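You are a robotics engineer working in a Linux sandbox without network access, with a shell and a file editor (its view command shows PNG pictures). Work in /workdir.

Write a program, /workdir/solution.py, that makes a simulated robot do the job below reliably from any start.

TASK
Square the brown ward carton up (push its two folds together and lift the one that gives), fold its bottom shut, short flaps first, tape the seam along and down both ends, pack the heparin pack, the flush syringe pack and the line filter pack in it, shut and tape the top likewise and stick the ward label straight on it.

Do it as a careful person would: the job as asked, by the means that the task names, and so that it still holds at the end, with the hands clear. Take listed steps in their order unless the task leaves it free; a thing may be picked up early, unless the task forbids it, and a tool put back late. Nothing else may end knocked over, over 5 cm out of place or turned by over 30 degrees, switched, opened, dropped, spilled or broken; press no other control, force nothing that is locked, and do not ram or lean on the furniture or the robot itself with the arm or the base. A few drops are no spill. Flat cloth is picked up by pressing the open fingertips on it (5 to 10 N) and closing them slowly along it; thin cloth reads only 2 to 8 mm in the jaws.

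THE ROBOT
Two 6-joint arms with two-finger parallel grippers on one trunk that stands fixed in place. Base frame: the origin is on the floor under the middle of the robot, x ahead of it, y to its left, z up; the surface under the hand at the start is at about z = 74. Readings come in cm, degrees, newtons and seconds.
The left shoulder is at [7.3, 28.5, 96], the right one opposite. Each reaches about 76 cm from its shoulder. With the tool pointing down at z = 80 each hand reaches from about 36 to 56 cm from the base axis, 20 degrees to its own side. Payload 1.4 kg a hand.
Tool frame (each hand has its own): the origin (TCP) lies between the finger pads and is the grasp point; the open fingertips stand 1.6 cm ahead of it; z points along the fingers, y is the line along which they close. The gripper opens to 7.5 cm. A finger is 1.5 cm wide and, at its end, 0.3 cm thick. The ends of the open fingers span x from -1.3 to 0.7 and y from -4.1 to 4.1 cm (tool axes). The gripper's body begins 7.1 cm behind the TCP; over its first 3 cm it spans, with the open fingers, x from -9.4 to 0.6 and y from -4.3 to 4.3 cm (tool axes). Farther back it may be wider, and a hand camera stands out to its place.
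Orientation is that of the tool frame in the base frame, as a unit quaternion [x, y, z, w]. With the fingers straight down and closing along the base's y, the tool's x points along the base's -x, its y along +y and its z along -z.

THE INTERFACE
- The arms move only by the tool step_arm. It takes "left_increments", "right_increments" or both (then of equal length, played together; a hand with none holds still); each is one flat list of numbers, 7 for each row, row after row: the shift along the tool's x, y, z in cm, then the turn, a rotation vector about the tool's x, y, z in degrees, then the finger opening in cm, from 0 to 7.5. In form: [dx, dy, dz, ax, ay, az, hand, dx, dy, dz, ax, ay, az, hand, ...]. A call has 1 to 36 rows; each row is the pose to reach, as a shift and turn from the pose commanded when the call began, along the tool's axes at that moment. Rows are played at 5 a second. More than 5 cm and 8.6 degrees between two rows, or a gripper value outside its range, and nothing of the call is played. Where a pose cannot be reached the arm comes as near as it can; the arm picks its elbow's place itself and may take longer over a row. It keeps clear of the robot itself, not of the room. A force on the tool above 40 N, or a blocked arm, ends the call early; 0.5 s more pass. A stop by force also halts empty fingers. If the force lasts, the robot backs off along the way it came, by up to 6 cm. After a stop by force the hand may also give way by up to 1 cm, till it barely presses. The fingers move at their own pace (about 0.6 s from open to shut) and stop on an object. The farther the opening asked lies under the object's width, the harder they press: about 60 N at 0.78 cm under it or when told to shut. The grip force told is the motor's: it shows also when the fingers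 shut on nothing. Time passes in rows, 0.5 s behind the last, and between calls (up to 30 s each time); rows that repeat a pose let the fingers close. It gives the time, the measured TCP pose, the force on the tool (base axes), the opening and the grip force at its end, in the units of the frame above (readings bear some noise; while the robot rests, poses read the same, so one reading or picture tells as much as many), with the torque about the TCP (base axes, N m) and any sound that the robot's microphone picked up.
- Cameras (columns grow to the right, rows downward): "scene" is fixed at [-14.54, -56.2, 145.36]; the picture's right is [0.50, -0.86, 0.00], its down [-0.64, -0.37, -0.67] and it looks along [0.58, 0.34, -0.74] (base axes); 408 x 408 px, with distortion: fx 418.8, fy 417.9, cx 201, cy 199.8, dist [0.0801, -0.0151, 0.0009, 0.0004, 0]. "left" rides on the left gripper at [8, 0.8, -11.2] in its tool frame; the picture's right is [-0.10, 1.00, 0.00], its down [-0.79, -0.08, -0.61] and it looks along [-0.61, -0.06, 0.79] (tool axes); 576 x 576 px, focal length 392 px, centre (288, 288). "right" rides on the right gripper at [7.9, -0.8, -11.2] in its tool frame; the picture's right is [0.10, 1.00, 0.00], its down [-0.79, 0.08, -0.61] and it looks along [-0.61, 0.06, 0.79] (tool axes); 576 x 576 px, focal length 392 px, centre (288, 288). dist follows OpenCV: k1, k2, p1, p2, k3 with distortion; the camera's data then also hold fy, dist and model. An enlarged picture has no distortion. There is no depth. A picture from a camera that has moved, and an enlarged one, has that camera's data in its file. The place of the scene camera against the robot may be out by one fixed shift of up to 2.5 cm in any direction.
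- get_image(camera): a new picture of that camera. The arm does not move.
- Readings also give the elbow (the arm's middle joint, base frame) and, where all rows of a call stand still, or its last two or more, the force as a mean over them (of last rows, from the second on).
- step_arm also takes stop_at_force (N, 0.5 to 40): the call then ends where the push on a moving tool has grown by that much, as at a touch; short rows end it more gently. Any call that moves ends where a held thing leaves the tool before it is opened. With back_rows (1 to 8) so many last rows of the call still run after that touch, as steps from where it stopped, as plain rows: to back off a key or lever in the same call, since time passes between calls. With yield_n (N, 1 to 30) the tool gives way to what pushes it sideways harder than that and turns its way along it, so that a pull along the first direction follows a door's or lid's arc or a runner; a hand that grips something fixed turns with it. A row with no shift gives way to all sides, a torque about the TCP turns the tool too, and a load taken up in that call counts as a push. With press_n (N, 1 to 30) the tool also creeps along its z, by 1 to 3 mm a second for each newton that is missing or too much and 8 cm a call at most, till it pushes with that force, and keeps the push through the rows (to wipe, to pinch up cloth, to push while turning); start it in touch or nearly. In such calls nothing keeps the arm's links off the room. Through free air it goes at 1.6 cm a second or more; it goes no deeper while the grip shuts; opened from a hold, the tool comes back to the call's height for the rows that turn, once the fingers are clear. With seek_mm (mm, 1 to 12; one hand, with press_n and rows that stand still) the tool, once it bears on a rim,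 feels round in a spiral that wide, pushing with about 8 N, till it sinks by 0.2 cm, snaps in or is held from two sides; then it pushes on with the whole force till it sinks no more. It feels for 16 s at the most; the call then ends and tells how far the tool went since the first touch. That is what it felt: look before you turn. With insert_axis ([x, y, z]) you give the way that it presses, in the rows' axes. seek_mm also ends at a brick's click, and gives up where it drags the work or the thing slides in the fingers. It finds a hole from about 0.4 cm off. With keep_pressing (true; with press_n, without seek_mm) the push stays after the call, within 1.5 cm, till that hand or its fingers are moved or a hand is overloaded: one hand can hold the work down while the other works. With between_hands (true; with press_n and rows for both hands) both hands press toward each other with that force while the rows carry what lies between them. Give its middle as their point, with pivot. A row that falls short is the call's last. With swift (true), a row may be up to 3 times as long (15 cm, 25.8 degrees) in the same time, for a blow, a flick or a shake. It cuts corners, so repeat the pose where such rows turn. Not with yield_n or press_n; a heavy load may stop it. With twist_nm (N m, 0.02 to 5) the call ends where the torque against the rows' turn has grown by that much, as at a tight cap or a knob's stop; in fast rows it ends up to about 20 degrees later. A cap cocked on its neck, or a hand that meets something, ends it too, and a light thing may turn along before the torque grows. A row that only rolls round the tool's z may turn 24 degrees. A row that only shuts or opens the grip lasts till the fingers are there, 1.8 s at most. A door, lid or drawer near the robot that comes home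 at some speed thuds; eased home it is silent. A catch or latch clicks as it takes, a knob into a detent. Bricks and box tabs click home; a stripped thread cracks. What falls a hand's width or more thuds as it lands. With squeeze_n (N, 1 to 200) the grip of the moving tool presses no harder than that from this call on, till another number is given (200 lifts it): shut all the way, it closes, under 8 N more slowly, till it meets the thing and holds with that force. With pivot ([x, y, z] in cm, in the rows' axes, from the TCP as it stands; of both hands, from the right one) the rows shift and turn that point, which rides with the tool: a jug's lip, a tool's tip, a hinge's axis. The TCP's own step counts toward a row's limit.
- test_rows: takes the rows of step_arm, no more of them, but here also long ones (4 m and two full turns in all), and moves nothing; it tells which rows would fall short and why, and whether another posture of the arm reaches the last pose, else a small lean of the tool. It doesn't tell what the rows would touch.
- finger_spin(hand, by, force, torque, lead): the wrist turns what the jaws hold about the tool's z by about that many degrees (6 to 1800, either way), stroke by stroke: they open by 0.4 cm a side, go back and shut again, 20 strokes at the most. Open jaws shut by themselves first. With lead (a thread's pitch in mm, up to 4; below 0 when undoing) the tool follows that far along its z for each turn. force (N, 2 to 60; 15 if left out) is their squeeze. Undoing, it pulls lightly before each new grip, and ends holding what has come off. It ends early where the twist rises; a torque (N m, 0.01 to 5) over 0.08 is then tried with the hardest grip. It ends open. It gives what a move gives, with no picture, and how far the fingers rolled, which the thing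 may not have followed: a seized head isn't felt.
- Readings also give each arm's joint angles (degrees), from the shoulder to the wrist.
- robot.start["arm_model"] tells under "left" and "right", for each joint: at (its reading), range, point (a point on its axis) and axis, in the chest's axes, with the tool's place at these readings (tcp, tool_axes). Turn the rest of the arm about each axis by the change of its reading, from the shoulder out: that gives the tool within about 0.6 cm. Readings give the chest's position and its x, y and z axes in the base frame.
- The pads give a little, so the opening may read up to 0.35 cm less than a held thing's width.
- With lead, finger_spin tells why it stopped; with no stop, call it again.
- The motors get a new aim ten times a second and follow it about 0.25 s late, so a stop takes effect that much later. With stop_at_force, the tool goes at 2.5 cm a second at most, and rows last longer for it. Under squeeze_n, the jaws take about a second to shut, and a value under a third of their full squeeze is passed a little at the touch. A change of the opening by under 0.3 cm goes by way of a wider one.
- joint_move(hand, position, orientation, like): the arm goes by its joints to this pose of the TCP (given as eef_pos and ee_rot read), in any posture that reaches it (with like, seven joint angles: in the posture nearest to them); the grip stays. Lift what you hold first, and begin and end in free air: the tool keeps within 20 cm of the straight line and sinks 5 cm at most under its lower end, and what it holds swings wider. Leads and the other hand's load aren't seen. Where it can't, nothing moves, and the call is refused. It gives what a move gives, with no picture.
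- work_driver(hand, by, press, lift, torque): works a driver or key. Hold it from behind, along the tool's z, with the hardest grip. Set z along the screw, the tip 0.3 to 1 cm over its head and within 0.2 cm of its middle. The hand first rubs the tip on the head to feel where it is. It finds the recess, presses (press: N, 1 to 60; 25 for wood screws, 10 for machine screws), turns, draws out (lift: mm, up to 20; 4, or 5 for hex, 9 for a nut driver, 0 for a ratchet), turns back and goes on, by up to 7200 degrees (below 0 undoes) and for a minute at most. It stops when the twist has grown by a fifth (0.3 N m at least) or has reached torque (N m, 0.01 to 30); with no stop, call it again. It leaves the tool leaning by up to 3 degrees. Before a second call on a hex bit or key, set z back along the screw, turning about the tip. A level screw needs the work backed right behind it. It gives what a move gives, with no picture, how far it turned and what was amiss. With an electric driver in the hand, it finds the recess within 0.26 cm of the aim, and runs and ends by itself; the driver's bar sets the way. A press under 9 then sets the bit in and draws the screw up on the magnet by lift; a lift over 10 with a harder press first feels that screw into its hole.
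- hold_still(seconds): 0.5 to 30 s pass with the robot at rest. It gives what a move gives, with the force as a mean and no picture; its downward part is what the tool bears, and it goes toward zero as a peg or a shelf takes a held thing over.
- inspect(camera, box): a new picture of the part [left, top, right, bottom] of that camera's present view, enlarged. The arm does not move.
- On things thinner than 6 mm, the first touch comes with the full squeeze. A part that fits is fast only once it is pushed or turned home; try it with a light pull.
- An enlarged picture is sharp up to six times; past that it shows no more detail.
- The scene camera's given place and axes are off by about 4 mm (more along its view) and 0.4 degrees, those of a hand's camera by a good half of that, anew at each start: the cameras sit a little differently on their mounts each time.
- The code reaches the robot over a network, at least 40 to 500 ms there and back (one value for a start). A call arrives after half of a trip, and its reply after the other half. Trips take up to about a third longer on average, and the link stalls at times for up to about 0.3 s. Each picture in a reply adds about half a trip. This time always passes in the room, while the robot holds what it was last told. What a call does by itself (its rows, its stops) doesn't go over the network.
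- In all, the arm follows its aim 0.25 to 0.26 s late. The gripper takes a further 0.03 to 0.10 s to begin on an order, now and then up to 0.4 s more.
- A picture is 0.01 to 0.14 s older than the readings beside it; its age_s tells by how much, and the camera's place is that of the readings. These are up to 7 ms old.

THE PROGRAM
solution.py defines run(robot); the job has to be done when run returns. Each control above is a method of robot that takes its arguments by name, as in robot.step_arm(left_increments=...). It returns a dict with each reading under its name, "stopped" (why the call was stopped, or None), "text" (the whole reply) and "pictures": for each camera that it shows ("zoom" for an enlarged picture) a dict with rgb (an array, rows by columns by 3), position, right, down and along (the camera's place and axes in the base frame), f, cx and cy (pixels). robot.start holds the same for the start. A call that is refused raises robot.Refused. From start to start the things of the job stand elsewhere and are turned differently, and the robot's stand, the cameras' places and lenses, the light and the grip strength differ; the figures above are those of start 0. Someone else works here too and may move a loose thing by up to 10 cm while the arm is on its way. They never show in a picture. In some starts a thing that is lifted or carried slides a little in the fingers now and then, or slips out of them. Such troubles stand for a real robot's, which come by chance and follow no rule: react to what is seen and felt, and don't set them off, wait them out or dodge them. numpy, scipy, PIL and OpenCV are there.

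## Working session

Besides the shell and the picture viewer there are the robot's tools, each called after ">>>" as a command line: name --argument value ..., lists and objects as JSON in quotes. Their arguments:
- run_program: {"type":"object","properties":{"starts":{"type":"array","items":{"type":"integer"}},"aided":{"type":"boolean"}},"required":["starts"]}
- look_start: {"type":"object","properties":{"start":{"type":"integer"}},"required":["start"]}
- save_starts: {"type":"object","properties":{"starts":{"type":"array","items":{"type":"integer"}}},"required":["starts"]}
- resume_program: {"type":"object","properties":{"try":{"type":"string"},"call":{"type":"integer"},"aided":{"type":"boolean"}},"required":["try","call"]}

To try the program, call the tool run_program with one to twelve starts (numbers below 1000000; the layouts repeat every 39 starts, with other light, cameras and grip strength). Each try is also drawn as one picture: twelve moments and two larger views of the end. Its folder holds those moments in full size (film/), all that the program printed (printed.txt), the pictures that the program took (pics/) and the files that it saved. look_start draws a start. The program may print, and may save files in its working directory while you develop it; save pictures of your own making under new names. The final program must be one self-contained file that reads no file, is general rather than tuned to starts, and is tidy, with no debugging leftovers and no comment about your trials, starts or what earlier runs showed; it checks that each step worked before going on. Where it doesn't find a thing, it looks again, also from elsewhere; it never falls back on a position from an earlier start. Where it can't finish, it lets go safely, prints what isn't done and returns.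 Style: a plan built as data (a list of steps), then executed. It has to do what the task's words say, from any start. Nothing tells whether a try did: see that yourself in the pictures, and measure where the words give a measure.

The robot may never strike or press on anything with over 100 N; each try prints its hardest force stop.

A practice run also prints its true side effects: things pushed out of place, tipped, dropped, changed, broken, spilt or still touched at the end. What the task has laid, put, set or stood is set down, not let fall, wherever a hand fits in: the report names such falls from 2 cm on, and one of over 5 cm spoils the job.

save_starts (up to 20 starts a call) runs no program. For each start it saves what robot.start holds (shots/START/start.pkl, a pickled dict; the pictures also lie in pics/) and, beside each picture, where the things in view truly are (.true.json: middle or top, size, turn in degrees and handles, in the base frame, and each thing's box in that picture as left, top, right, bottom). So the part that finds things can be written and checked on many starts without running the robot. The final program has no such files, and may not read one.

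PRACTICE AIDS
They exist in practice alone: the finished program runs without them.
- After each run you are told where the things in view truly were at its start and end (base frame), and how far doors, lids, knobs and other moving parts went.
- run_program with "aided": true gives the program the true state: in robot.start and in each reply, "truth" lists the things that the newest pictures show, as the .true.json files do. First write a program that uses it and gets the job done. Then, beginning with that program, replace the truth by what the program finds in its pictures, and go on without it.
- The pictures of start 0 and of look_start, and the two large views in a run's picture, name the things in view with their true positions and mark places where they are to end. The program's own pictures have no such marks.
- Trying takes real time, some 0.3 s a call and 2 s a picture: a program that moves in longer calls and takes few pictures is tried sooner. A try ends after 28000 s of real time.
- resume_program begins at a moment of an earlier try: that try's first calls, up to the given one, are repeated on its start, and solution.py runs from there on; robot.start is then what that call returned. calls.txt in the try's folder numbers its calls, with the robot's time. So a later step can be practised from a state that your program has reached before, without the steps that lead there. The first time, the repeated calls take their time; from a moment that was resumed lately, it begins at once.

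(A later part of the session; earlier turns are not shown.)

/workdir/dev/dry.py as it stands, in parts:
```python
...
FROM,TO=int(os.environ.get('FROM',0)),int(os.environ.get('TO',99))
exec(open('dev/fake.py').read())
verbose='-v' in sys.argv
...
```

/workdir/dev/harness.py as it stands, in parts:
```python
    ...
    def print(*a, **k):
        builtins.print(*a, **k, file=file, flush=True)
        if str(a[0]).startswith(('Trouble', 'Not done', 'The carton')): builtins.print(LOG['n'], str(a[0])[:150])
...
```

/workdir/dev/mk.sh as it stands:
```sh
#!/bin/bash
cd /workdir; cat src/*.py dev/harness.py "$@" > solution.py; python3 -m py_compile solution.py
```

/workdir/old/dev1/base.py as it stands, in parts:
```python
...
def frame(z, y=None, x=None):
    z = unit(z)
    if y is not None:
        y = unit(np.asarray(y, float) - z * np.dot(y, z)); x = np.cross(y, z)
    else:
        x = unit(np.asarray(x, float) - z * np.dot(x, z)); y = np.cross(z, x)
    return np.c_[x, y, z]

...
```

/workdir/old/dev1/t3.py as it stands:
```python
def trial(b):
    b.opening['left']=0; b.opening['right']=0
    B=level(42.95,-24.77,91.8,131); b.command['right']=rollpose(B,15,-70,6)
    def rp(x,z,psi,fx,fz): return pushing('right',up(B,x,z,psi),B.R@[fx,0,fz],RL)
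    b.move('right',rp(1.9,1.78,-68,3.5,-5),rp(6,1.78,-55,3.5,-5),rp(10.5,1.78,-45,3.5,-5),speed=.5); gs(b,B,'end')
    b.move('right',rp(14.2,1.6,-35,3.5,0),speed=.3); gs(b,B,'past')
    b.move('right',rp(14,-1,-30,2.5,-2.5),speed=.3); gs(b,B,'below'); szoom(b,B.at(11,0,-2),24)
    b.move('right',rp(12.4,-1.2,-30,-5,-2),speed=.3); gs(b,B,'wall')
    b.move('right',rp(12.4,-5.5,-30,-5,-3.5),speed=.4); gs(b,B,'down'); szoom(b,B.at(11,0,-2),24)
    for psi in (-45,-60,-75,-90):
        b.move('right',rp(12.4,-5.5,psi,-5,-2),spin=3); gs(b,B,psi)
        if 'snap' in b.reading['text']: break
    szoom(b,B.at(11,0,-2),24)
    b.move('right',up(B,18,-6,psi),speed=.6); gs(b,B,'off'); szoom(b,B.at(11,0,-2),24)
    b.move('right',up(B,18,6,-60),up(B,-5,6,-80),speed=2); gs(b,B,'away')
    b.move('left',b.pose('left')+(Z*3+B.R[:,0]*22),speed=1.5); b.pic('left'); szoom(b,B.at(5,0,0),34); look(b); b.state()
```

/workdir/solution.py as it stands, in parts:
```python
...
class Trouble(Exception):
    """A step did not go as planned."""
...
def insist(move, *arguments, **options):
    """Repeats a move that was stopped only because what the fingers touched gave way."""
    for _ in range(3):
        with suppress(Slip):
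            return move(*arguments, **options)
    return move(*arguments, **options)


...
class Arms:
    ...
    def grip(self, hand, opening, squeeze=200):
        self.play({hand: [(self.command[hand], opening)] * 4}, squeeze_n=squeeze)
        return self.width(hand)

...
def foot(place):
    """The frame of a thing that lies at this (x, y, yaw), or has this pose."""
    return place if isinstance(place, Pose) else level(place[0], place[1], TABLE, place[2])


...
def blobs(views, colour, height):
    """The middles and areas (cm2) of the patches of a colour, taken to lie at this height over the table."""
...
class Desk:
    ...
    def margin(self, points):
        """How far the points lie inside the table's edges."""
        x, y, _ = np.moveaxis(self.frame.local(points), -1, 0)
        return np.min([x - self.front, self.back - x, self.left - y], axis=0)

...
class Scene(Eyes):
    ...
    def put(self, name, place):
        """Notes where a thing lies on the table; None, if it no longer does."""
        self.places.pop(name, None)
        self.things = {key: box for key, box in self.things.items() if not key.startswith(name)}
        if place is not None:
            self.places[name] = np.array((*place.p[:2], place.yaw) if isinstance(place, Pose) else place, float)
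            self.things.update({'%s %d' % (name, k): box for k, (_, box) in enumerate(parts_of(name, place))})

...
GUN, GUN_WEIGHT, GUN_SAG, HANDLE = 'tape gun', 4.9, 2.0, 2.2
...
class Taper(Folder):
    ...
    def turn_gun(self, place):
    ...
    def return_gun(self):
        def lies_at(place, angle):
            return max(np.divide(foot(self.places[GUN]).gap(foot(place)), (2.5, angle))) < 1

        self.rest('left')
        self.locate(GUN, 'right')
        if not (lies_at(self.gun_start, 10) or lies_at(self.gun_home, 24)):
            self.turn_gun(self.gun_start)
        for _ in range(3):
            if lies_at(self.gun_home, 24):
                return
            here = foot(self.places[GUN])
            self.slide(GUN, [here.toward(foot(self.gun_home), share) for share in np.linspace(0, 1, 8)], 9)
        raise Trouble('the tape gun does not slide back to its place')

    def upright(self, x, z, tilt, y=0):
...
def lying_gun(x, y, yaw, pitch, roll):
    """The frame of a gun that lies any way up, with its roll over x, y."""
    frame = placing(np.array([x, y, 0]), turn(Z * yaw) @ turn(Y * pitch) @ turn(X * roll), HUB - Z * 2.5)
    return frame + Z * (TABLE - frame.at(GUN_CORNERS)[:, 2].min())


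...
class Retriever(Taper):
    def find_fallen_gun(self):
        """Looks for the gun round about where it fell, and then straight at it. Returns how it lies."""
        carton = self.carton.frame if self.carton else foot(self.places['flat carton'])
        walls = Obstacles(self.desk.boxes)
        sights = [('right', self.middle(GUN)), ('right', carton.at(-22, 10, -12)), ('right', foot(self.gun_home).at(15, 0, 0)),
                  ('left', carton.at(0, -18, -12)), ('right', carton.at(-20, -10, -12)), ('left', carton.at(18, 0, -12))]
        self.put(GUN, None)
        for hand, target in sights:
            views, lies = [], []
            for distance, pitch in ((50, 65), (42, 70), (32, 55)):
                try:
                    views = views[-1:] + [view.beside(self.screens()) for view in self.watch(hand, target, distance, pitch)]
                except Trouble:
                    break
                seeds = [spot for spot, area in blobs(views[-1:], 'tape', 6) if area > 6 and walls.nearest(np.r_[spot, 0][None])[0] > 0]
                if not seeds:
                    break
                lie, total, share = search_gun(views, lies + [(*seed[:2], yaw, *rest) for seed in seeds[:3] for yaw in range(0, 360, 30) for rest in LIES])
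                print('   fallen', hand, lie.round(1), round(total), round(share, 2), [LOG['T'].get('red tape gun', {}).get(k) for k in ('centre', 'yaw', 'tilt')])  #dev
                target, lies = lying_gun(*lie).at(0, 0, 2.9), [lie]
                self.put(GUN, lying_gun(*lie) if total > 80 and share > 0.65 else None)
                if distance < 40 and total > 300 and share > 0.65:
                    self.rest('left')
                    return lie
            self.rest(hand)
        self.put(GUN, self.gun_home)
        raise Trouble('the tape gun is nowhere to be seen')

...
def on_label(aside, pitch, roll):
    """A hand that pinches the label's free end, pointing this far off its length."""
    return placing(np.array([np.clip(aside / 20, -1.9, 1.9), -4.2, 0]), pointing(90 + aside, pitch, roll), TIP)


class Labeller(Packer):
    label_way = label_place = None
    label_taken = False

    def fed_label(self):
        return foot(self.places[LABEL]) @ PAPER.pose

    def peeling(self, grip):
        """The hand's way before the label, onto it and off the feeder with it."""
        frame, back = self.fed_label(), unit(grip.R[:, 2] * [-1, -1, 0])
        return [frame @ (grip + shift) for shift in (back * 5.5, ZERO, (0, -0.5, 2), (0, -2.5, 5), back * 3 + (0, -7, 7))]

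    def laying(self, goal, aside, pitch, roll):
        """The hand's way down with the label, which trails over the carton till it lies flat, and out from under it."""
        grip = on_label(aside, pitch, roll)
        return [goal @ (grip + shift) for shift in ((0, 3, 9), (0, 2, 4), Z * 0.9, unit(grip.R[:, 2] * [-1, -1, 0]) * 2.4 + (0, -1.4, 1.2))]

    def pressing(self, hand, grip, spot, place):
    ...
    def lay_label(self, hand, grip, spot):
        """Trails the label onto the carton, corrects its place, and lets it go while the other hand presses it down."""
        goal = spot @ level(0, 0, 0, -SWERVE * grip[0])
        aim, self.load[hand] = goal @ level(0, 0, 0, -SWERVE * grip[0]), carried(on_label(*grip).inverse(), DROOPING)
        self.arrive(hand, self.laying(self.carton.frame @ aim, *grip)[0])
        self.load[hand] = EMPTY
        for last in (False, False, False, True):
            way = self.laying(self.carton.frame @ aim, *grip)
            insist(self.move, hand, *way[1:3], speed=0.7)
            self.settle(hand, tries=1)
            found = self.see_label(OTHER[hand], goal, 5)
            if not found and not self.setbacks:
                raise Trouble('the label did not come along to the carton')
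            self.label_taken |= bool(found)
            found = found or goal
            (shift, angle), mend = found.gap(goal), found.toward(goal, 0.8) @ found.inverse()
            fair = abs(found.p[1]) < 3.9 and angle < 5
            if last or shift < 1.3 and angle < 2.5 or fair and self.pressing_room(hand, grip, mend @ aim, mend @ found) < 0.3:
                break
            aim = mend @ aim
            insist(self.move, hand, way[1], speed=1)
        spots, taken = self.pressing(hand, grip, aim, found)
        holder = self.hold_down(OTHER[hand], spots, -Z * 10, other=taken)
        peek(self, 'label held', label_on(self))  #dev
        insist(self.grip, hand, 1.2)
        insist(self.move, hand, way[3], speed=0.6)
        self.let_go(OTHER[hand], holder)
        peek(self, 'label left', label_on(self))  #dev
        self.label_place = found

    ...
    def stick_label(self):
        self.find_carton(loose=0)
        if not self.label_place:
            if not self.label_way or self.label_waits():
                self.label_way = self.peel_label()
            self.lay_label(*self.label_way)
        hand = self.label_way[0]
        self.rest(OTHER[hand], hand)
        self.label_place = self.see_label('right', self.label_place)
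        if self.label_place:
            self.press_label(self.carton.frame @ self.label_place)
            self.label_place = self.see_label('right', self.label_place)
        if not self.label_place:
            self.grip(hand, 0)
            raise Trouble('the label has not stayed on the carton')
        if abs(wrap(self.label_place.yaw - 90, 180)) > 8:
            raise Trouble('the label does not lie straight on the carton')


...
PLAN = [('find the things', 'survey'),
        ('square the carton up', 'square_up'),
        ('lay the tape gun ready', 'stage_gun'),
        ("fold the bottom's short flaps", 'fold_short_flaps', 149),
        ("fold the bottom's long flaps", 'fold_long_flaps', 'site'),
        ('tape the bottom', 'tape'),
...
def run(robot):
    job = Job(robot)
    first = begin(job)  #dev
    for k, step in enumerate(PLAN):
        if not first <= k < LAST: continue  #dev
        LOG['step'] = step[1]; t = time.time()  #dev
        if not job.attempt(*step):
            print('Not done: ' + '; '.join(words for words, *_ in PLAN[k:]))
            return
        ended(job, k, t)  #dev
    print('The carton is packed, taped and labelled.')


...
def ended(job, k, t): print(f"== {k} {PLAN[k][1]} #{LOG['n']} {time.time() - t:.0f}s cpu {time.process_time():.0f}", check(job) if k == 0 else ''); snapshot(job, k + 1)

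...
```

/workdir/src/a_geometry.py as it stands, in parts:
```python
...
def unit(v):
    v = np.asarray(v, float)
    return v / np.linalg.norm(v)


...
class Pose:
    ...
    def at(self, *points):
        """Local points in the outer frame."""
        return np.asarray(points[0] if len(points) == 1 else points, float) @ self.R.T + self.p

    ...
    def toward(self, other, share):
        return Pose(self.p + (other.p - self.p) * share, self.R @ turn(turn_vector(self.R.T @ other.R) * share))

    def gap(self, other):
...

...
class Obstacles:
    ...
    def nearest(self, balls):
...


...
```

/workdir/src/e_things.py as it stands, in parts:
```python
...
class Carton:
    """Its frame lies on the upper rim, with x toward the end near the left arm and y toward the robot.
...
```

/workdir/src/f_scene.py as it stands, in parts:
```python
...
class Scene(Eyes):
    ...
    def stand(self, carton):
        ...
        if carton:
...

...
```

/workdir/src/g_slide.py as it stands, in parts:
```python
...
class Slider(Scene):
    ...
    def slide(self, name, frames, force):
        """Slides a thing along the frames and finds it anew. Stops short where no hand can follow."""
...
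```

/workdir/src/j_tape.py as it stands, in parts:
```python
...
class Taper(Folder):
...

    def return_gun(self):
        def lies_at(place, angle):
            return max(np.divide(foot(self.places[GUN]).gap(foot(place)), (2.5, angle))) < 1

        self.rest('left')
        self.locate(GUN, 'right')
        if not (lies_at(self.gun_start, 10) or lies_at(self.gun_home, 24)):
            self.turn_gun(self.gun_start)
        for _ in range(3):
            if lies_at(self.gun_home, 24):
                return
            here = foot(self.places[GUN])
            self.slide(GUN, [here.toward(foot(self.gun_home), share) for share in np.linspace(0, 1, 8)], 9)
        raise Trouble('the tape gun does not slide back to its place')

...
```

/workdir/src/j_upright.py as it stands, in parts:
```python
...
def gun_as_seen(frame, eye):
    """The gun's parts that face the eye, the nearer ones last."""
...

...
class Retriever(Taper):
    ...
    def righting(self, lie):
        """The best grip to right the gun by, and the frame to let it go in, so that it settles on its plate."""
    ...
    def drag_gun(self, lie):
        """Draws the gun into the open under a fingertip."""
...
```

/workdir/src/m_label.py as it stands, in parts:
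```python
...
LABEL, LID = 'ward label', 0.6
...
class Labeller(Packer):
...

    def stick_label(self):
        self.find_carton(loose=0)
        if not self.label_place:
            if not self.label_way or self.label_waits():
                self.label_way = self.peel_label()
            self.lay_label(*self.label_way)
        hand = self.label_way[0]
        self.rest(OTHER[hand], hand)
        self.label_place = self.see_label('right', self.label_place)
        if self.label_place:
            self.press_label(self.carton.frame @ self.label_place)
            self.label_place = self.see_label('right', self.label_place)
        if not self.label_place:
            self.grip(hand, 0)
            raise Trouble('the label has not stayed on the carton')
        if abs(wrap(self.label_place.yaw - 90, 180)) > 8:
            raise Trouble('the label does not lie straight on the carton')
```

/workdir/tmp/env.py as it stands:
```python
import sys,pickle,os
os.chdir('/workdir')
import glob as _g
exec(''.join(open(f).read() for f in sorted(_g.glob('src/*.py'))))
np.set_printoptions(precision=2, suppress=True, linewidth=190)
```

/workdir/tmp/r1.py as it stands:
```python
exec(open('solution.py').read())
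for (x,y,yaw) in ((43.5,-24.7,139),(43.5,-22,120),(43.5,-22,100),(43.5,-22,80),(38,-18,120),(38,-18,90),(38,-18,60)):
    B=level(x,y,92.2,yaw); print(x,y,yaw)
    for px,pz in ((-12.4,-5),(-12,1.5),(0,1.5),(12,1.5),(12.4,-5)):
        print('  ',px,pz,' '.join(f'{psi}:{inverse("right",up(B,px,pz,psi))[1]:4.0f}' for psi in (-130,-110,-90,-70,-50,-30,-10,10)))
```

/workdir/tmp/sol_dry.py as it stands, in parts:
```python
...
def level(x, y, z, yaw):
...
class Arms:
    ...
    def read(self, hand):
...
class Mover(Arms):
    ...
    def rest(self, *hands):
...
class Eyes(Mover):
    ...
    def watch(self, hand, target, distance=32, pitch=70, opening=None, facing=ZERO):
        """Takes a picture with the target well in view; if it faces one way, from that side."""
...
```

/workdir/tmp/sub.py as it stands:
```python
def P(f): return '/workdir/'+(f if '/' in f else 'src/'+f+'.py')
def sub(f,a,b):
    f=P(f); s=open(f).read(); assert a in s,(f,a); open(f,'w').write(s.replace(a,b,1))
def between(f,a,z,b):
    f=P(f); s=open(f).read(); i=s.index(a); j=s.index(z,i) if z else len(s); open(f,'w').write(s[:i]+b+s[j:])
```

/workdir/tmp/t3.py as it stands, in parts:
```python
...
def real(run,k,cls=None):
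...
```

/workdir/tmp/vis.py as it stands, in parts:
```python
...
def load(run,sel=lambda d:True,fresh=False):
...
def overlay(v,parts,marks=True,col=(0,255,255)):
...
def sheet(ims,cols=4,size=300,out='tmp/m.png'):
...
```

```bash
cd /workdir && for f in $(grep -lE "label way \w+ \([-0-9]+, [0-9]+, 90\)" runs/*/log.txt); do echo "$f: $(grep 'label way' $f | tail -1 | cut -c13-90)"; grep -E 'label seen|label held' $f | head -6 | cut -c1-130; done; grep -n "def insist" -A14 src/*.py; python3 - <<'E'
exec(open('tmp/vis.py').read())
vs=load('runs/102_start1090', lambda d: 745<d['n']<790)
print([(v.rec['n']) for v in vs])
ims=[overlay(v,[],False) for v in vs[:6]]
sheet(ims,3,500)
E
```

```text
runs/093_start19/log.txt:  left (20, 15, -90) (20, 24, -90) [1.5 2.8 0.6] 90.0 -0.7 0.4
   label seen [ -0.26  -2.92  92.5   40.45 -23.12 121.91] [0.35 0.14 2.64] 32 0.97 ('true', array([ 0.9, -3.1,  1.3]), 92, 11, [85
   label seen [  1.5   -2.8   90.    40.31 -23.03 122.77] [ 2.  2. 10.] 0 0.0 ('true', array([ 2.8, -3.2,  1.2]), 89, 10, [85.0, 8
runs/094_start29/log.txt:  left (0, 15, 90) (0, 15, 90) [0.  2.8 0.6] 90.0 0.2 1.1
   label seen [ -1.51   2.66  90.51  41.38 -23.93 124.46] [0.13 0.09 1.26] 54 0.95 ('true', array([-1.3,  2.8,  0.9]), 89, 2, [85.
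   label seen [  0.11   2.61  89.64  41.48 -24.24 124.65] [0.12 0.09 1.24] 56 0.95 ('true', array([0.3, 2.8, 1. ]), 89, 3, [85.0, 
#739 label held ('true', array([0.3, 2.8, 0.8]), 89, 0, [85.0, 86.2], True) l[35.5, -14.6, 79.5] r[48.2, -33.0, 79.5] b[35.5, -28.
   label seen [  0.29   2.42  89.22  41.48 -23.98 124.6 ] [0.08 0.07 0.92] 69 1.0 ('true', array([0.4, 2.7, 0.3]), 89, 0, [85.0, 8
   label seen [  0.33   2.49  89.27  41.05 -24.23 122.19] [0.08 0.07 0.85] 73 1.0 ('true', array([0.4, 2.7, 0.2]), 89, 0, [85.0, 8
runs/096_start37/log.txt:  right (50, 30, 90) (50, 33, 90) [ 0.  -2.8  0.6] 90.0 -0.2 1.1
   label seen [  0.11  -1.3   84.85  41.06 -23.83 123.29] [0.21 0.11 2.06] 25 0.64 ('true', array([ 0.8, -1.7,  1.9]), 86, 25, [85
   label seen [  0.07  -2.45  86.97  41.09 -23.7  123.89] [0.14 0.08 1.23] 30 0.62 ('true', array([ 0.7, -2.9,  1.9]), 89, 26, [85
#740 label held ('true', array([ 0.7, -2.7,  1.9]), 89, 25, [85.0, 88.4], True) l[34.1, -15.1, 79.5] r[46.0, -34.0, 79.5] b[33.6, 
   label seen [  0.72  -2.71  88.75  41.06 -23.89 123.75] [0.09 0.07 0.95] 71 1.0 ('true', array([ 0.8, -2.4,  0.2]), 89, 0, [85.0
   label seen [  0.68  -2.7   88.55  43.29 -23.09 122.49] [0.1  0.09 1.16] 64 1.0 ('true', array([ 0.8, -2.3,  0.2]), 88, 0, [84.9
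runs/096_start57/log.txt:  left (0, 15, 90) (0, 15, 90) [ 0.  -2.8  0.6] 90.0 0.2 1.1
   label seen [ -1.98  -2.73  91.17  41.34 -23.77 124.58] [0.12 0.1  1.24] 59 0.97 ('true', array([-1.9, -2.6,  0.8]), 90, 1, [84.
   label seen [ -0.27  -2.73  90.75  41.46 -23.96 124.48] [0.13 0.09 1.26] 58 0.94 ('true', array([-0.1, -2.6,  0.8]), 89, 2, [85.
#777 label held ('true', array([-0.1, -2.6,  0.7]), 89, 0, [85.0, 86.1], True) l[34.8, -14.6, 79.5] r[47.3, -33.2, 79.5] b[34.7, -
   label seen [ -0.15  -2.98  89.67  41.41 -23.96 124.28] [0.09 0.08 0.96] 70 1.0 ('true', array([-0.1, -2.6,  0.3]), 89, 0, [85.0
   label seen [ -0.14  -2.96  89.8   41.84 -23.78 124.7 ] [0.09 0.08 0.99] 70 1.0 ('true', array([-0.1, -2.6,  0.2]), 90, 0, [84.9
runs/100_start123/log.txt:  right (40, 30, -90) (40, 24, -90) [ 0.  -2.8  0.6] 90.0 -0.3 0.9
   label seen [ -0.72  -3.52  87.3   40.64 -23.62 122.07] [0.23 0.12 2.19] 41 1.0 ('true', array([-0.1, -3.4,  1.2]), 89, 2, [85.0
#754 label held ('true', array([-0. , -3.4,  1.1]), 88, 1, [85.0, 86.9], True)
   label seen [ -0.15  -3.99  88.91  40.52 -23.88 121.74] [0.31 0.18 3.2 ] 65 0.9 ('true', array([ 0. , -3.5,  0.2]), 88, 0, [85.0
   label seen [ -0.2   -3.91  89.29  40.74 -23.68 121.33] [0.32 0.19 3.3 ] 65 0.89 ('true', array([ 0. , -3.5,  0.2]), 88, 0, [85.
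runs/101_start1038/log.txt:  right (10, 30, -90) (10, 24, -90) [-1.5  2.8  0.6] 90.0 -0.8 0.5
   label seen [  1.47   2.71  90.83  40.97 -23.67 123.03] [1.97 0.53 8.33] 12 0.63 
   label seen [  1.47   2.5   92.7   41.02 -23.91 127.77] [1.96 0.45 5.08] 17 0.59 
   label seen [ -0.61   2.43  94.5   41.47 -24.25 123.47] [0.33 0.14 2.02] 49 0.92 
   label seen [  0.61   2.5   89.35  40.97 -23.38 124.75] [0.8  0.28 4.19] 26 0.93 
runs/102_start1090/log.txt:  right (50, 30, 90) (50, 33, 90) [ 0.  -2.8  0.6] 90.0 -0.2 1.1
   label seen [ -1.24  -1.86  80.8   41.22 -23.89 122.71] [0.13 0.08 1.37] 46 1.0 
   label seen [ -1.21  -1.91  81.17  41.62 -22.97 128.52] [0.12 0.08 1.25] 49 1.0 
   label seen [ -0.69  -1.92  81.37  41.82 -21.92 134.77] [0.12 0.08 1.08] 53 0.98 
   label seen [ -1.1   -1.91  80.82  41.64 -20.88 140.05] [0.11 0.07 1.1 ] 57 0.98 
#781 label held 
   label seen [ -0.79  -2.36  80.79  41.17 -21.05 140.79] [0.08 0.08 1.03] 69 1.0 
src/b_driver.py:13:def insist(move, *arguments, **options):
src/b_driver.py-14-    """Repeats a move that was stopped only because what the fingers touched gave way."""
src/b_driver.py-15-    for _ in range(3):
src/b_driver.py-16-        with suppress(Slip):
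src/b_driver.py-17-            return move(*arguments, **options)
src/b_driver.py-18-    return move(*arguments, **options)
src/b_driver.py-19-
src/b_driver.py-20-
src/b_driver.py-21-class Calibration:
src/b_driver.py-22-    """How far each arm truly stands from its readings: six joints, the camera's mount (turn, shift) and the arm's foot."""
src/b_driver.py-23-    PART = {'left': slice(0, 15), 'right': slice(15, 30)}
src/b_driver.py-24-    AT_FIRST = np.tile([1.5, 1, 1, 2.5, 2.5, 2.5] + [0.3] * 3 + [0.25] * 3 + [0.3] * 3, 2)
src/b_driver.py-25-    DRIFT = np.tile([0.06] * 3 + [0.15] * 3 + [0] * 6 + [0.04] * 3, 2)
src/b_driver.py-26-    EACH_VIEW = np.array([0.35] * 3 + [0.15] * 3)
src/b_driver.py-27-
[748, 763, 768, 772, 776, 789]
```

View /workdir/tmp/m.png

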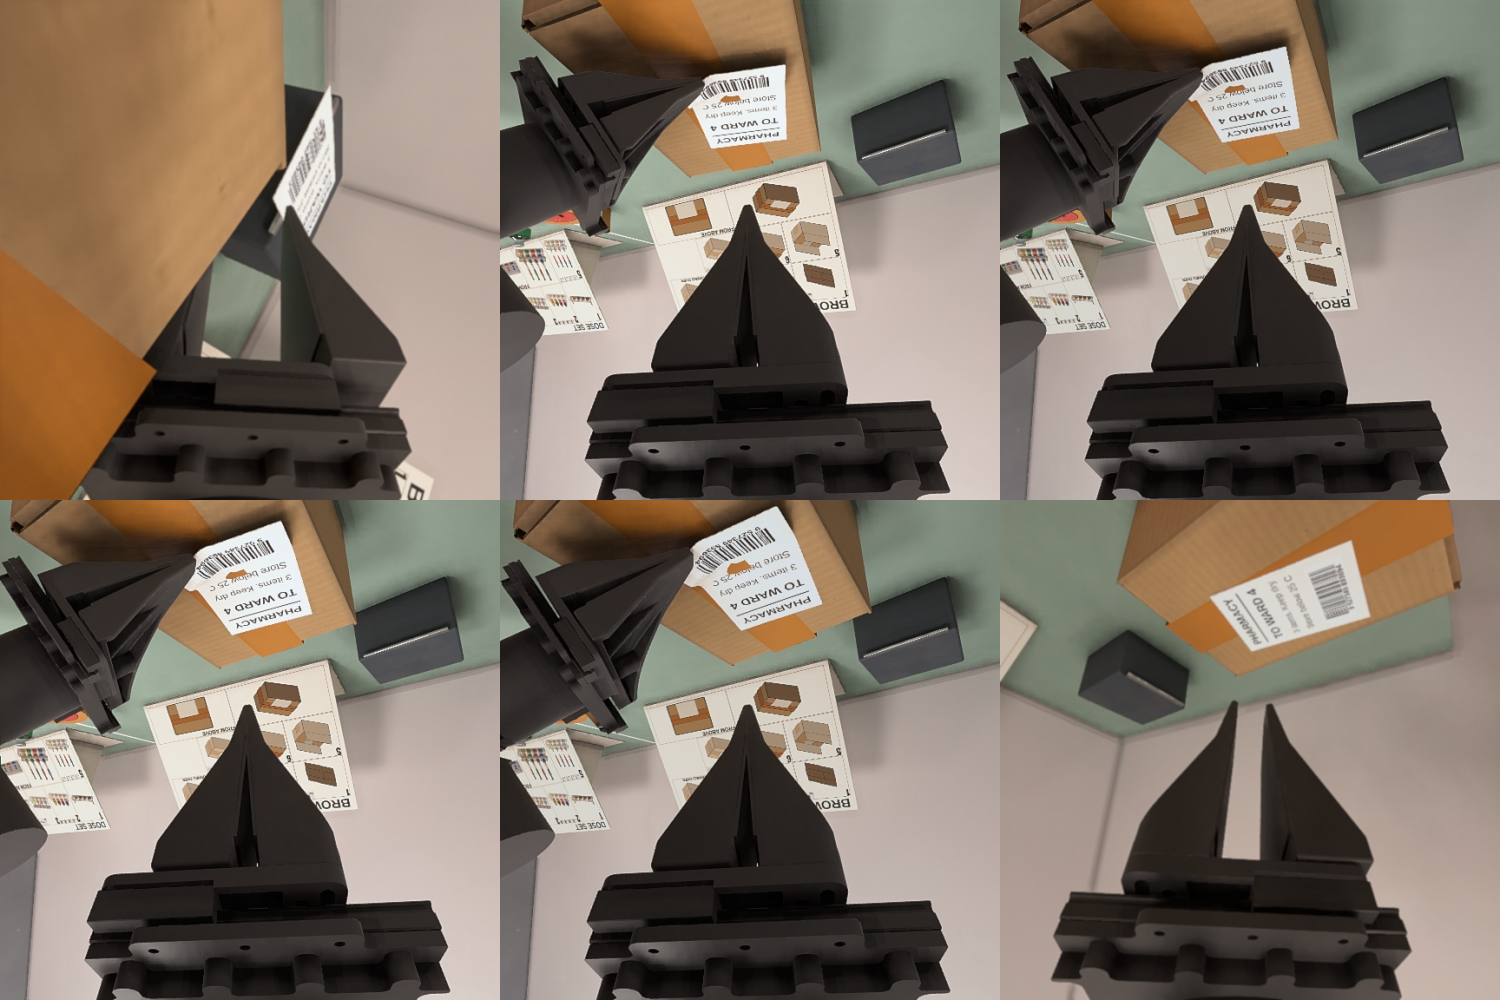

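```bash
cd /workdir && cp solution.py old/sol_102.py && cat > tmp/e1.py <<'E'
from sub import *
sub('j_upright', """                seeds = [spot for spot, area in blobs(views[-1:], 'tape', 6) if area > 6 and walls.nearest(np.r_[spot, 0][None])[0] > 0]
""", """                seeds = [spot for spot, area in blobs(views[-1:], 'tape', 6)
                         if area > 6 and walls.nearest(np.r_[spot, 0][None])[0] > 0 and self.desk.margin(spot) > -8]
""")
sub('j_upright', """                target, lies = lying_gun(*lie).at(0, 0, 2.9), [lie]
                self.put(GUN, lying_gun(*lie) if total > 80 and share > 0.65 else None)
                if distance < 40 and total > 300 and share > 0.65:
""", """                steady = lies and max(np.divide(lying_gun(*lie).gap(lying_gun(*lies[0])), (2, 18))) < 1
                sure = total > 300 and share > 0.65 or steady and total > 220 and share > 0.58
                target, lies = lying_gun(*lie).at(0, 0, 2.9), [lie]
                self.put(GUN, lying_gun(*lie) if sure or total > 80 and share > 0.65 else None)
                if distance < 40 and sure:
""")
sub('j_tape', """        def lies_at(place, angle):
            return max(np.divide(foot(self.places[GUN]).gap(foot(place)), (2.5, angle))) < 1
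""", """        def lies_at(place, shift, angle):
            return max(np.divide(foot(self.places[GUN]).gap(foot(place)), (shift, angle))) < 1
""")
sub('j_tape', """        if not (lies_at(self.gun_start, 10) or lies_at(self.gun_home, 24)):
            self.turn_gun(self.gun_start)
        for _ in range(3):
            if lies_at(self.gun_home, 24):
                return
            here = foot(self.places[GUN])
            self.slide(GUN, [here.toward(foot(self.gun_home), share) for share in np.linspace(0, 1, 8)], 9)
        raise Trouble('the tape gun does not slide back to its place')
""", """        if not (lies_at(self.gun_start, 2.5, 10) or lies_at(self.gun_home, 4 if self.setbacks else 2.5, 24)):
            self.turn_gun(self.gun_start)
        for near in (2.5, 4):
            if not lies_at(self.gun_home, near, 24):
                here = foot(self.places[GUN])
                self.slide(GUN, [here.toward(foot(self.gun_home), share) for share in np.linspace(0, 1, 8)], 9)
        if not lies_at(self.gun_home, 4.3, 27):
            raise Trouble('the tape gun does not slide back to its place')
""")
sub('m_label', """        grip = on_label(aside, pitch, roll)
        return [goal @ (grip + shift) for shift in ((0, 3, 9), (0, 2, 4), Z * 0.9, unit(grip.R[:, 2] * [-1, -1, 0]) * 2.4 + (0, -1.4, 1.2))]
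""", """        grip, low = on_label(aside, pitch, roll), Z * max(0.9, pitch / 10 - 1.6)
        return [goal @ (grip + shift) for shift in ((0, 3, 9), (0, 2, 4), low, low + unit(grip.R[:, 2] * [-1, -1, 0]) * 2.4 + (0, -1.4, 0.3))]
""")
sub('m_label', """        for last in (False, False, False, True):
""", """        for corrections in range(4):
""")
sub('m_label', """            if last or shift < 1.3""", """            if corrections == 3 or shift < 1.3""")
sub('m_label', """            insist(self.move, hand, way[1], speed=1)
        spots""", """            insist(self.move, hand, way[1], speed=1)
            if corrections and angle > 5:  # it clings to the carton, and has to be peeled right off before it can turn
                insist(self.move, hand, way[0], self.laying(self.carton.frame @ aim, *grip)[0], speed=0.6)
        spots""")
sub('m_label', """            raise Trouble('the label does not lie straight on the carton')
""", """            self.flaws += ('get the label straight',)
""")
sub('m_label', """    label_taken = False
""", """    label_taken = False
    flaws = ()  # what cannot be mended by trying again
""")
sub('n_plan', """            print('Not done: ' + '; '.join(words for words, *_ in PLAN[k:]))
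            return
        ended(job, k, t)  #dev
    print('The carton is packed, taped and labelled.')""", """            job.flaws += tuple(words for words, *_ in PLAN[k:])
            break
        ended(job, k, t)  #dev
    print('Not done: ' + '; '.join(job.flaws) if job.flaws else 'The carton is packed, taped and labelled.')""")
E
PYTHONPATH=tmp python3 tmp/e1.py; dev/mk.sh dev/r1.py; grep -n "def gap" -A5 src/a_geometry.py; grep -n "def margin" -A6 src/*.py; grep -n "def slide" -A42 src/g_slide.py | tail -48; head -22 src/a_geometry.py; cat tmp/t3.py
```

```text
96:    def gap(self, other):
97-        return np.linalg.norm(other.p - self.p), np.linalg.norm(turn_vector(self.R.T @ other.R))
98-
99-    @property
100-    def yaw(self):
101-        return bearing(self.R[:, 0])
--
245:    def gaps(self, balls):
246-        """The distance from each box to each ball."""
247-        local = np.abs((balls[:, :3] - self.p) @ self.R)
248-        local[self.round, :, :2] = np.linalg.norm(local[self.round, :, :2], axis=2, keepdims=True) * [1, 0]
249-        beyond = local - self.half
250-        return np.linalg.norm(np.maximum(beyond, 0), axis=2) + np.minimum(beyond.max(axis=2), 0) - balls[:, 3]
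src/e_things.py:141:    def margin(self, points):
src/e_things.py-142-        """How far the points lie inside the table's edges."""
src/e_things.py-143-        x, y, _ = np.moveaxis(self.frame.local(points), -1, 0)
src/e_things.py-144-        return np.min([x - self.front, self.back - x, self.left - y], axis=0)
src/e_things.py-145-
src/e_things.py-146-    def leaflet(self, whiteness, carton):
src/e_things.py-147-        """It stands like a tent behind the carton: a straight white foot with bare table before it and beside it."""
50-            # A wide thing follows best when it is pressed at its front; a pack, which may tip, in its middle.
51-            costs = [0.4 * abs(spot[0]) if name in PACKS else 0.04 * (frames[0].at(spot) - frames[-1].at(spot)) @ frames[0].R @ unit(spot)
52-                     for spot in PRESS_SPOTS[name]]
53-            choices = [(cost + more, (spot, R)) for cost, R in ways for more, spot in zip(costs, PRESS_SPOTS[name])]
54-            results.append((*self.best(hand, choices, lambda choice: [pose + Z * 0.5 for pose in self.slide_poses(keys, choice)], enough=1.8,
55-                                       opening=OPEN * flat, skip=(name, 'table')[:1 + flat], other=self.resting(OTHER[hand]), **options), hand))
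56-        _, choice, room, _, hand = max(results, key=lambda result: result[0])
57-        return hand, choice, room
58-
59:    def slide(self, name, frames, force):
60-        """Slides a thing along the frames and finds it anew. Stops short where no hand can follow."""
61-        hand, choice, room = self.slide_choice(name, frames)
62-        while room < 0.3 and len(frames) > 4:
63-            frames = frames[:len(frames) * 2 // 3]
64-            hand, choice, room = self.slide_choice(name, frames)
65-        if room < 0.1:
66-            raise Trouble('no hand gets at the ' + name)
67-        print('   slide', name, hand, frames[0].p[:2], frames[-1].p[:2], round(frames[-1].yaw - frames[0].yaw), 'room', round(room, 1))  #dev
68-        self.rest(OTHER[hand])
69-        back = Z * 3 - choice[1][:, 2] * 3
70-        self.arrive(hand, self.slide_poses(frames, choice)[0] + back, OPEN * (name == 'flat carton'))
71-        seen = self.command[hand]
72-        if self.locate(name, hand, self.look(hand)) > 2.5:
73-            return
74-        found = foot(self.places[name])
75-        error = found.at(choice[0]) - frames[0].at(choice[0])
76-        poses = [pose + error * (1 - k / len(frames)) for k, pose in enumerate(self.slide_poses(frames, choice))]
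77-        if self.command[hand].gap(seen)[0] > 3:
78-            self.travel(hand, poses[0] + back)
79-        self.move(hand, poses[0] + Z * 1.8, speed=2)
80-        self.settle(hand, tries=1)
81-        sink = self.touch(hand, poses[0] + Z * 0.8, -Z) - 0.8
82-        ahead = [ZERO] + [unit(b.p - a.p + 1e-6) for a, b in zip(poses, poses[1:])]
83-        self.move(hand, *[pushing(hand, pose - Z * sink, (way * 0.35 - Z) * force) for pose, way in zip(poses, ahead)], speed=1.2, spin=3, rows=2)
84-        self.move(hand, poses[-1] + Z * 1.5, poses[-1] + back, speed=1.5)
85-        self.put(name, (*frames[-1].p[:2], self.places[name][2] + wrap(frames[-1].yaw - frames[0].yaw)))
86-        self.locate(name, hand, self.look(hand))
87-
88-    def shift_until(self, name, accept, force=7):
89-        """Slides a thing until its place is accepted; accept(frame, slack) is asked with more slack for a place yet to be reached."""
90-        for _ in range(5):
91-            if accept(foot(self.places[name]), 0):
92-                return
93-            frames = self.slide_way(name, lambda frame: accept(frame, 1))
94-            if not frames:
95-                raise Trouble('there is no way to slide the ' + name)
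96-            self.slide(name, frames, force)
97-        raise Trouble('the %s does not slide where it should' % name)
import re
from contextlib import suppress
from copy import copy
from functools import lru_cache, partial
from itertools import product

import cv2
import numpy as np
from scipy.linalg import block_diag
from scipy.spatial.distance import cdist

# ---------------------------------------------------------------- geometry (cm, degrees, newtons)

X, Y, Z = np.eye(3)
ZERO = np.zeros(3)
TABLE = 74.0


def unit(v):
    v = np.asarray(v, float)
    return v / np.linalg.norm(v)

import sys,glob; sys.argv=['x']
exec(open('/workdir/dev/dry.py').read().split("verbose=")[0])
def real(run,k,cls=None):
    global n; n=int(run.split('start')[1])%39
    f=Fake(n if n in LAY else 2); j=f.job=(cls or Job)(f); F=glob.glob(f'runs/{run}/state_*_{k}.pkl')[0]
    restore(j,base64.b64encode(open(F,'rb').read())); f.P=dict(j.sent); f.g=dict(j.opening); j.reading=f.reply(); return j
def show(j,hand,path,skip=()):
    W=Obstacles({**TRUNK,**j.things,'table':Box(Pose(Z*(TABLE-10)),(400,400,20))},skip)
    for i,(P,o) in enumerate(path):
        B=j.balls(hand,P,o); G=W.gaps(B); a,b=np.unravel_index(G.argmin(),G.shape)
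        print(i+1,P.p.round(1),inverse(hand,P)[0].round(),round(G.min(),1),W.names[a],b,B[b].round(1))
```

```bash
cd /workdir && export OMP_NUM_THREADS=1 && (python3 dev/dry.py 37 > tmp/dry37.txt 2>&1 &) ; cat > tmp/q1.py <<'E'
exec(open('tmp/t3.py').read())
j=real('102_start1084',14)
j.stand(Carton([40.5,-21,119.6,-0.3,77,42,84,44.2],j.carton.height))
lie=np.array([40.4,-40.3,120,-1.5,186.]); l0=np.array([40.4,-40.3,122,-3,180.])
print(lying_gun(*lie).gap(lying_gun(*l0)), j.desk.margin(np.array([40.4,-40.3,80])), j.desk.margin(np.array([-33,-79,80])), j.gun_home)
j.put(GUN,lying_gun(*lie))
import time; t=time.time()
w=j.righting(lie); print(w and (w[0].p,w[1].p,w[1].yaw,w[2]), time.time()-t)
E
python3 tmp/q1.py; grep -n "def blobs" -A16 src/*.py | cut -c1-190; python3 - <<'E'
exec(open('tmp/vis.py').read())
vs=load('runs/102_start1084', lambda d: 608<d['n']<621)
print([(v.rec['n']) for v in vs])
fr=lying_gun(40.4,-40.3,120,-1.5,186.)
ims=[overlay(v,gun_as_seen(fr,v.eye.p),False) for v in vs[-3:]]
sheet(ims,3,500)
E
sleep 20; cat tmp/dry37.txt | tail -8 | cut -c1-250
```

```text
(np.float64(0.43751063757862013), np.float64(6.426647815315661)) 32.59449009488035 10.118112605867964 [  7.76 -59.15 -35.71]
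None 0.12142682075500488
src/e_things.py:55:def blobs(views, colour, height):
src/e_things.py-56-    """The middles and areas (cm2) of the patches of a colour, taken to lie at this height over the table."""
src/e_things.py-57-    found = []
src/e_things.py-58-    for view in views:
src/e_things.py-59-        mask = cv2.morphologyEx(np.uint8(view.colour[colour] * view.open > 0.5), cv2.MORPH_OPEN, np.ones((2, 2)))
src/e_things.py-60-        _, _, stats, middles = cv2.connectedComponentsWithStats(mask)
src/e_things.py-61-        for pixels, middle in zip(stats[1:, 4], middles[1:]):
src/e_things.py-62-            if pixels > 12:
src/e_things.py-63-                here, right, down = view.ground([middle, middle + [1, 0], middle + [0, 1]], TABLE + height)
src/e_things.py-64-                if np.linalg.norm(here - view.eye.p) < 80:
src/e_things.py-65-                    found.append((here, pixels * abs(cross(right - here, down - here)[2])))
src/e_things.py-66-    return sorted(found, key=lambda blob: -blob[1])
src/e_things.py-67-
src/e_things.py-68-
src/e_things.py-69-def search(views, name, allowed, guess=None, screens=()):
src/e_things.py-70-    """The place (x, y, yaw) at which a thing explains the pictures best, and the share of its pixels that agree."""
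src/e_things.py-71-    colour, height = MARKS[name]
[609, 612, 614, 616, 619]
Traceback (most recent call last):
  File "/workdir/dev/dry.py", line 46, in <module>
    try: getattr(f.job,name)(*a)
         ~~~~~~~~~~~~~~~~~~~^^^^
  File "<string>", line 7, in survey
KeyError: 'red tape gun'
```

View /workdir/tmp/m.png

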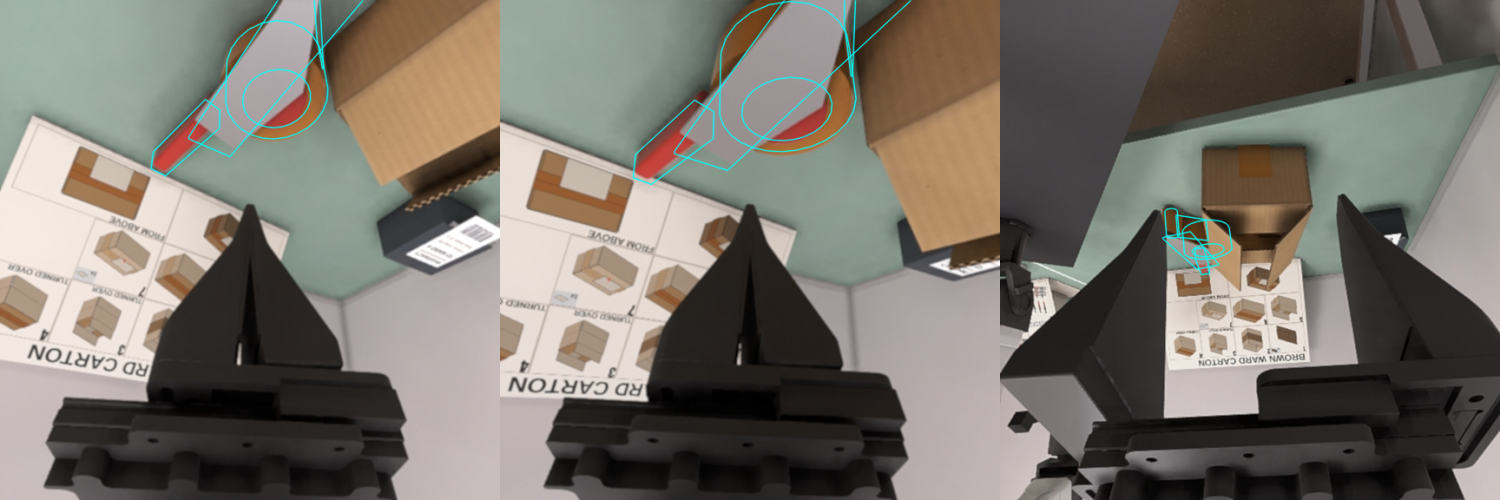

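```bash
cd /workdir && export OMP_NUM_THREADS=1 && (python3 dev/dry.py 12 > tmp/dry12.txt 2>&1 &) ; cat > tmp/q1.py <<'E'
exec(open('tmp/t3.py').read())
exec(open('dev/fake.py').read())
import traceback
j=real('102_start1090',16,Dry)
seen=[0]
def see(hand,guess,tilt=0):
    seen[0]+=1
    j.watch(hand, j.carton.frame.at(guess.p), 30, 60)
    return level(-1.2,-1.9,LID,81) if seen[0]<3 else guess
j.see_label=see
for st in ('stick_label','return_gun'):
    try: getattr(j,st)(); print(st,'ok',seen,j.flaws)
    except Exception: traceback.print_exc()
j=real('102_start1084',14,Dry)
j.stand(Carton([40.5,-21,119.6,-0.3,77,42,84,44.2],j.carton.height))
lie=np.array([40.4,-40.3,120,-1.5,186.])
j.put(GUN,lying_gun(*lie)); j.rest('left','right')
try:
    a=j.places[GUN].copy(); j.drag_gun(lie); d=j.places[GUN]-a; print(d); lie[:2]+=d[:2]
    w=j.righting(lie); print(w and (w[0].p,w[1].p,w[1].yaw,w[2]))
except Exception: traceback.print_exc()
E
python3 tmp/q1.py 2>&1 | tail -30 | cut -c1-220; sleep 25; tail -5 tmp/dry12.txt | cut -c1-300
```

```text
   label way right (50, 30, 90) (50, 33, 90) [ 0.  -2.8  0.6] 90.0 -0.2 1.0
   label at [  69.31  -33.22 -128.77] 
   hold [-1.05 -4.26  0.6 ] [-0.66  0.39 -0.64] (np.float64(1.153718786434178), 'carton outer flap')
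stick_label ok [5] ()
   take tape gun 0.0
return_gun ok [5] ()
[-10.39  -6.     0.  ]
(array([-12.5 ,  -1.75,   2.9 ]), array([ 13.95, -64.58,  74.  ]), np.float64(-35.70835812757815), -180.0)
  File "/workdir/dev/dry.py", line 46, in <module>
    try: getattr(f.job,name)(*a)
         ~~~~~~~~~~~~~~~~~~~^^^^
  File "<string>", line 7, in survey
KeyError: 'red tape gun'
```

```bash
cd /workdir && cat > dev/head.txt <<'E'
"""Squares up the ward carton, folds and tapes its bottom, packs it, shuts and tapes its top, and labels it.

The things are found by fitting simple shapes to the hand cameras' pictures, and the arms' ways are planned round those shapes.
PLAN, at the end, lists the steps. Each one checks its outcome, and is tried anew from a fresh look if that is amiss.
"""
E
cat > dev/final.sh <<'E'
#!/bin/bash
cd /workdir; (cat dev/head.txt; cat src/*.py | grep -v '#dev$') > ${1:-solution.py}
E
chmod +x dev/final.sh; dev/final.sh tmp/final.py; python3 -m py_compile tmp/final.py && wc -l tmp/final.py; python3 -m pyflakes tmp/final.py 2>&1 | head; python3 - <<'E'
import ast,builtins,symtable,re
src=open('/workdir/tmp/final.py').read()
top=symtable.symtable(src,'f','exec')
defined={s.get_name() for s in top.get_symbols() if s.is_assigned() or s.is_imported() or s.is_namespace()}
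def walk(t,path=''):
    for s in t.get_symbols():
        if s.is_global() and s.is_referenced() and s.get_name() not in defined and not hasattr(builtins,s.get_name()): print('UNDEF',path,s.get_name())
    for c in t.get_children(): walk(c,path+'.'+c.get_name())
walk(top)
tree=ast.parse(src)
names=[n.id for n in ast.walk(tree) if isinstance(n,ast.Name) and isinstance(n.ctx,ast.Load)]+[n.attr for n in ast.walk(tree) if isinstance(n,ast.Attribute) and isinstance(n.ctx,ast.Load)]+[n.value for n in ast.walk(tree) if isinstance(n,ast.Constant) and isinstance(n.value,str)]
print('unused globals',[d for d in defined if d not in names])
print('unused defs',[n.name for n in ast.walk(tree) if isinstance(n,ast.FunctionDef) and n.name not in names and not n.name.startswith('__')])
print('unused attrs',{n.attr for n in ast.walk(tree) if isinstance(n,ast.Attribute) and isinstance(n.ctx,ast.Store) and n.attr not in names})
for f in ast.walk(tree):
    if isinstance(f,ast.FunctionDef):
        st={n.id for n in ast.walk(f) if isinstance(n,ast.Name) and isinstance(n.ctx,ast.Store)}|{a.arg for a in f.args.args}
        ld={n.id for n in ast.walk(f) if isinstance(n,ast.Name) and isinstance(n.ctx,ast.Load)}
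        u=st-ld-{'_','self'}
        if u: print('unused local',f.name,u)
E
grep -nE "open\(|truth|LOG|peek|print\(|pickle|#dev" tmp/final.py | cut -c1-150; echo; grep -h '#dev$' src/*.py | grep -vE '^\s*(print|peek)\(' | cut -c1-200; echo; grep -h '#dev$' src/*.py | grep -E 'peek\(' | wc -l; grep -n "def peek" -A22 dev/harness.py
```

```text
2716 tmp/final.py
python3.13: No module named pyflakes
unused globals ['_', 'run']
unused defs ['run']
unused attrs set()
unused local drag_gun {'colour'}
2700:                print('Trouble while trying to %s: %s' % (words, trouble))
2706:                    print('Trouble while freeing the hands: %s' % trouble)
2716:    print('Not done: ' + '; '.join(job.flaws) if job.flaws else 'The carton is packed, taped and labelled.')

        truth('edge', round(height, 2), tip)  #dev
        frame = self.carton.frame  #dev
            if k in (7, 10, 17): print(' ', k, self.carton.frame.R.T @ (self.pose('right').p - pose.p), end='')  #dev
                where(trouble)  #dev
                    where(trouble)  #dev
    first = begin(job)  #dev
        if not first <= k < LAST: continue  #dev
        LOG['step'] = step[1]; t = time.time()  #dev
        ended(job, k, t)  #dev

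19
38:def peek(job, *tag): print(f"#{LOG['n']}", *tag)
39-def check(job, *names):
40-    T = LOG['T']; out = []
41-    for n in names or job.places:
42-        try:
43-            if n == 'flat carton':
44-                a = np.array(T['left wall']['centre']); k = np.array(T['back wall']['centre']); p = np.array([*((a * 15 + k * 22) / 37)[:2], bearing(a - k)])
45-            else: t = T[{'tape gun': 'red tape gun'}.get(n, n)]; p = np.array([*t['centre'][:2], t['yaw']])
46-            d = job.places[n] - p; d[2] = wrap(d[2], 180); out.append(f'{n[:3]}{d.round(1)}')
47-        except KeyError: pass
48-    return ' '.join(out)
49-def carton_miss(v):
50-    T = LOG['T']; seen = set(k for d in LOG['views'][-2:] for k in d['fresh'])
51-    if not all(k in seen for k in ('left wall', 'right wall')): return ''
52-    a, b = np.array(T['left wall']['centre']), np.array(T['right wall']['centre'])
53-    return 'miss', np.r_[v[:2] - (a + b)[:2] / 2, wrap(v[2] - bearing(a - b), 180)].round(1), ' '.join(f"{''.join(w[0] for w in k.split())}={t['now']:.0f}" for k, t in sorted(T.items()) if 'now' in t and k in seen and k != 'back wall' and abs(t['now']) > 3)
54-def gun_miss(job, frame, v):
55-    T = LOG['T']
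56-    if not all(k in LOG['fresh'] for k in ('red tape gun', 'left wall', 'right wall')): return ''
57-    a, b = np.array(T['left wall']['centre']), np.array(T['right wall']['centre']); B = level(*(a + b)[:2] / 2, 0, bearing(a - b))
58-    return 'miss', (level(*v[:2], 0, v[2]).local(frame.at(0, 0, 2.9)) - B.local(T['red tape gun']['centre'])).round(1), T['red tape gun']['tilt']
59-def snapshot(job, name):
60-    state = {k: v for k, v in job.__dict__.items() if k not in ('robot', 'reading')}
```

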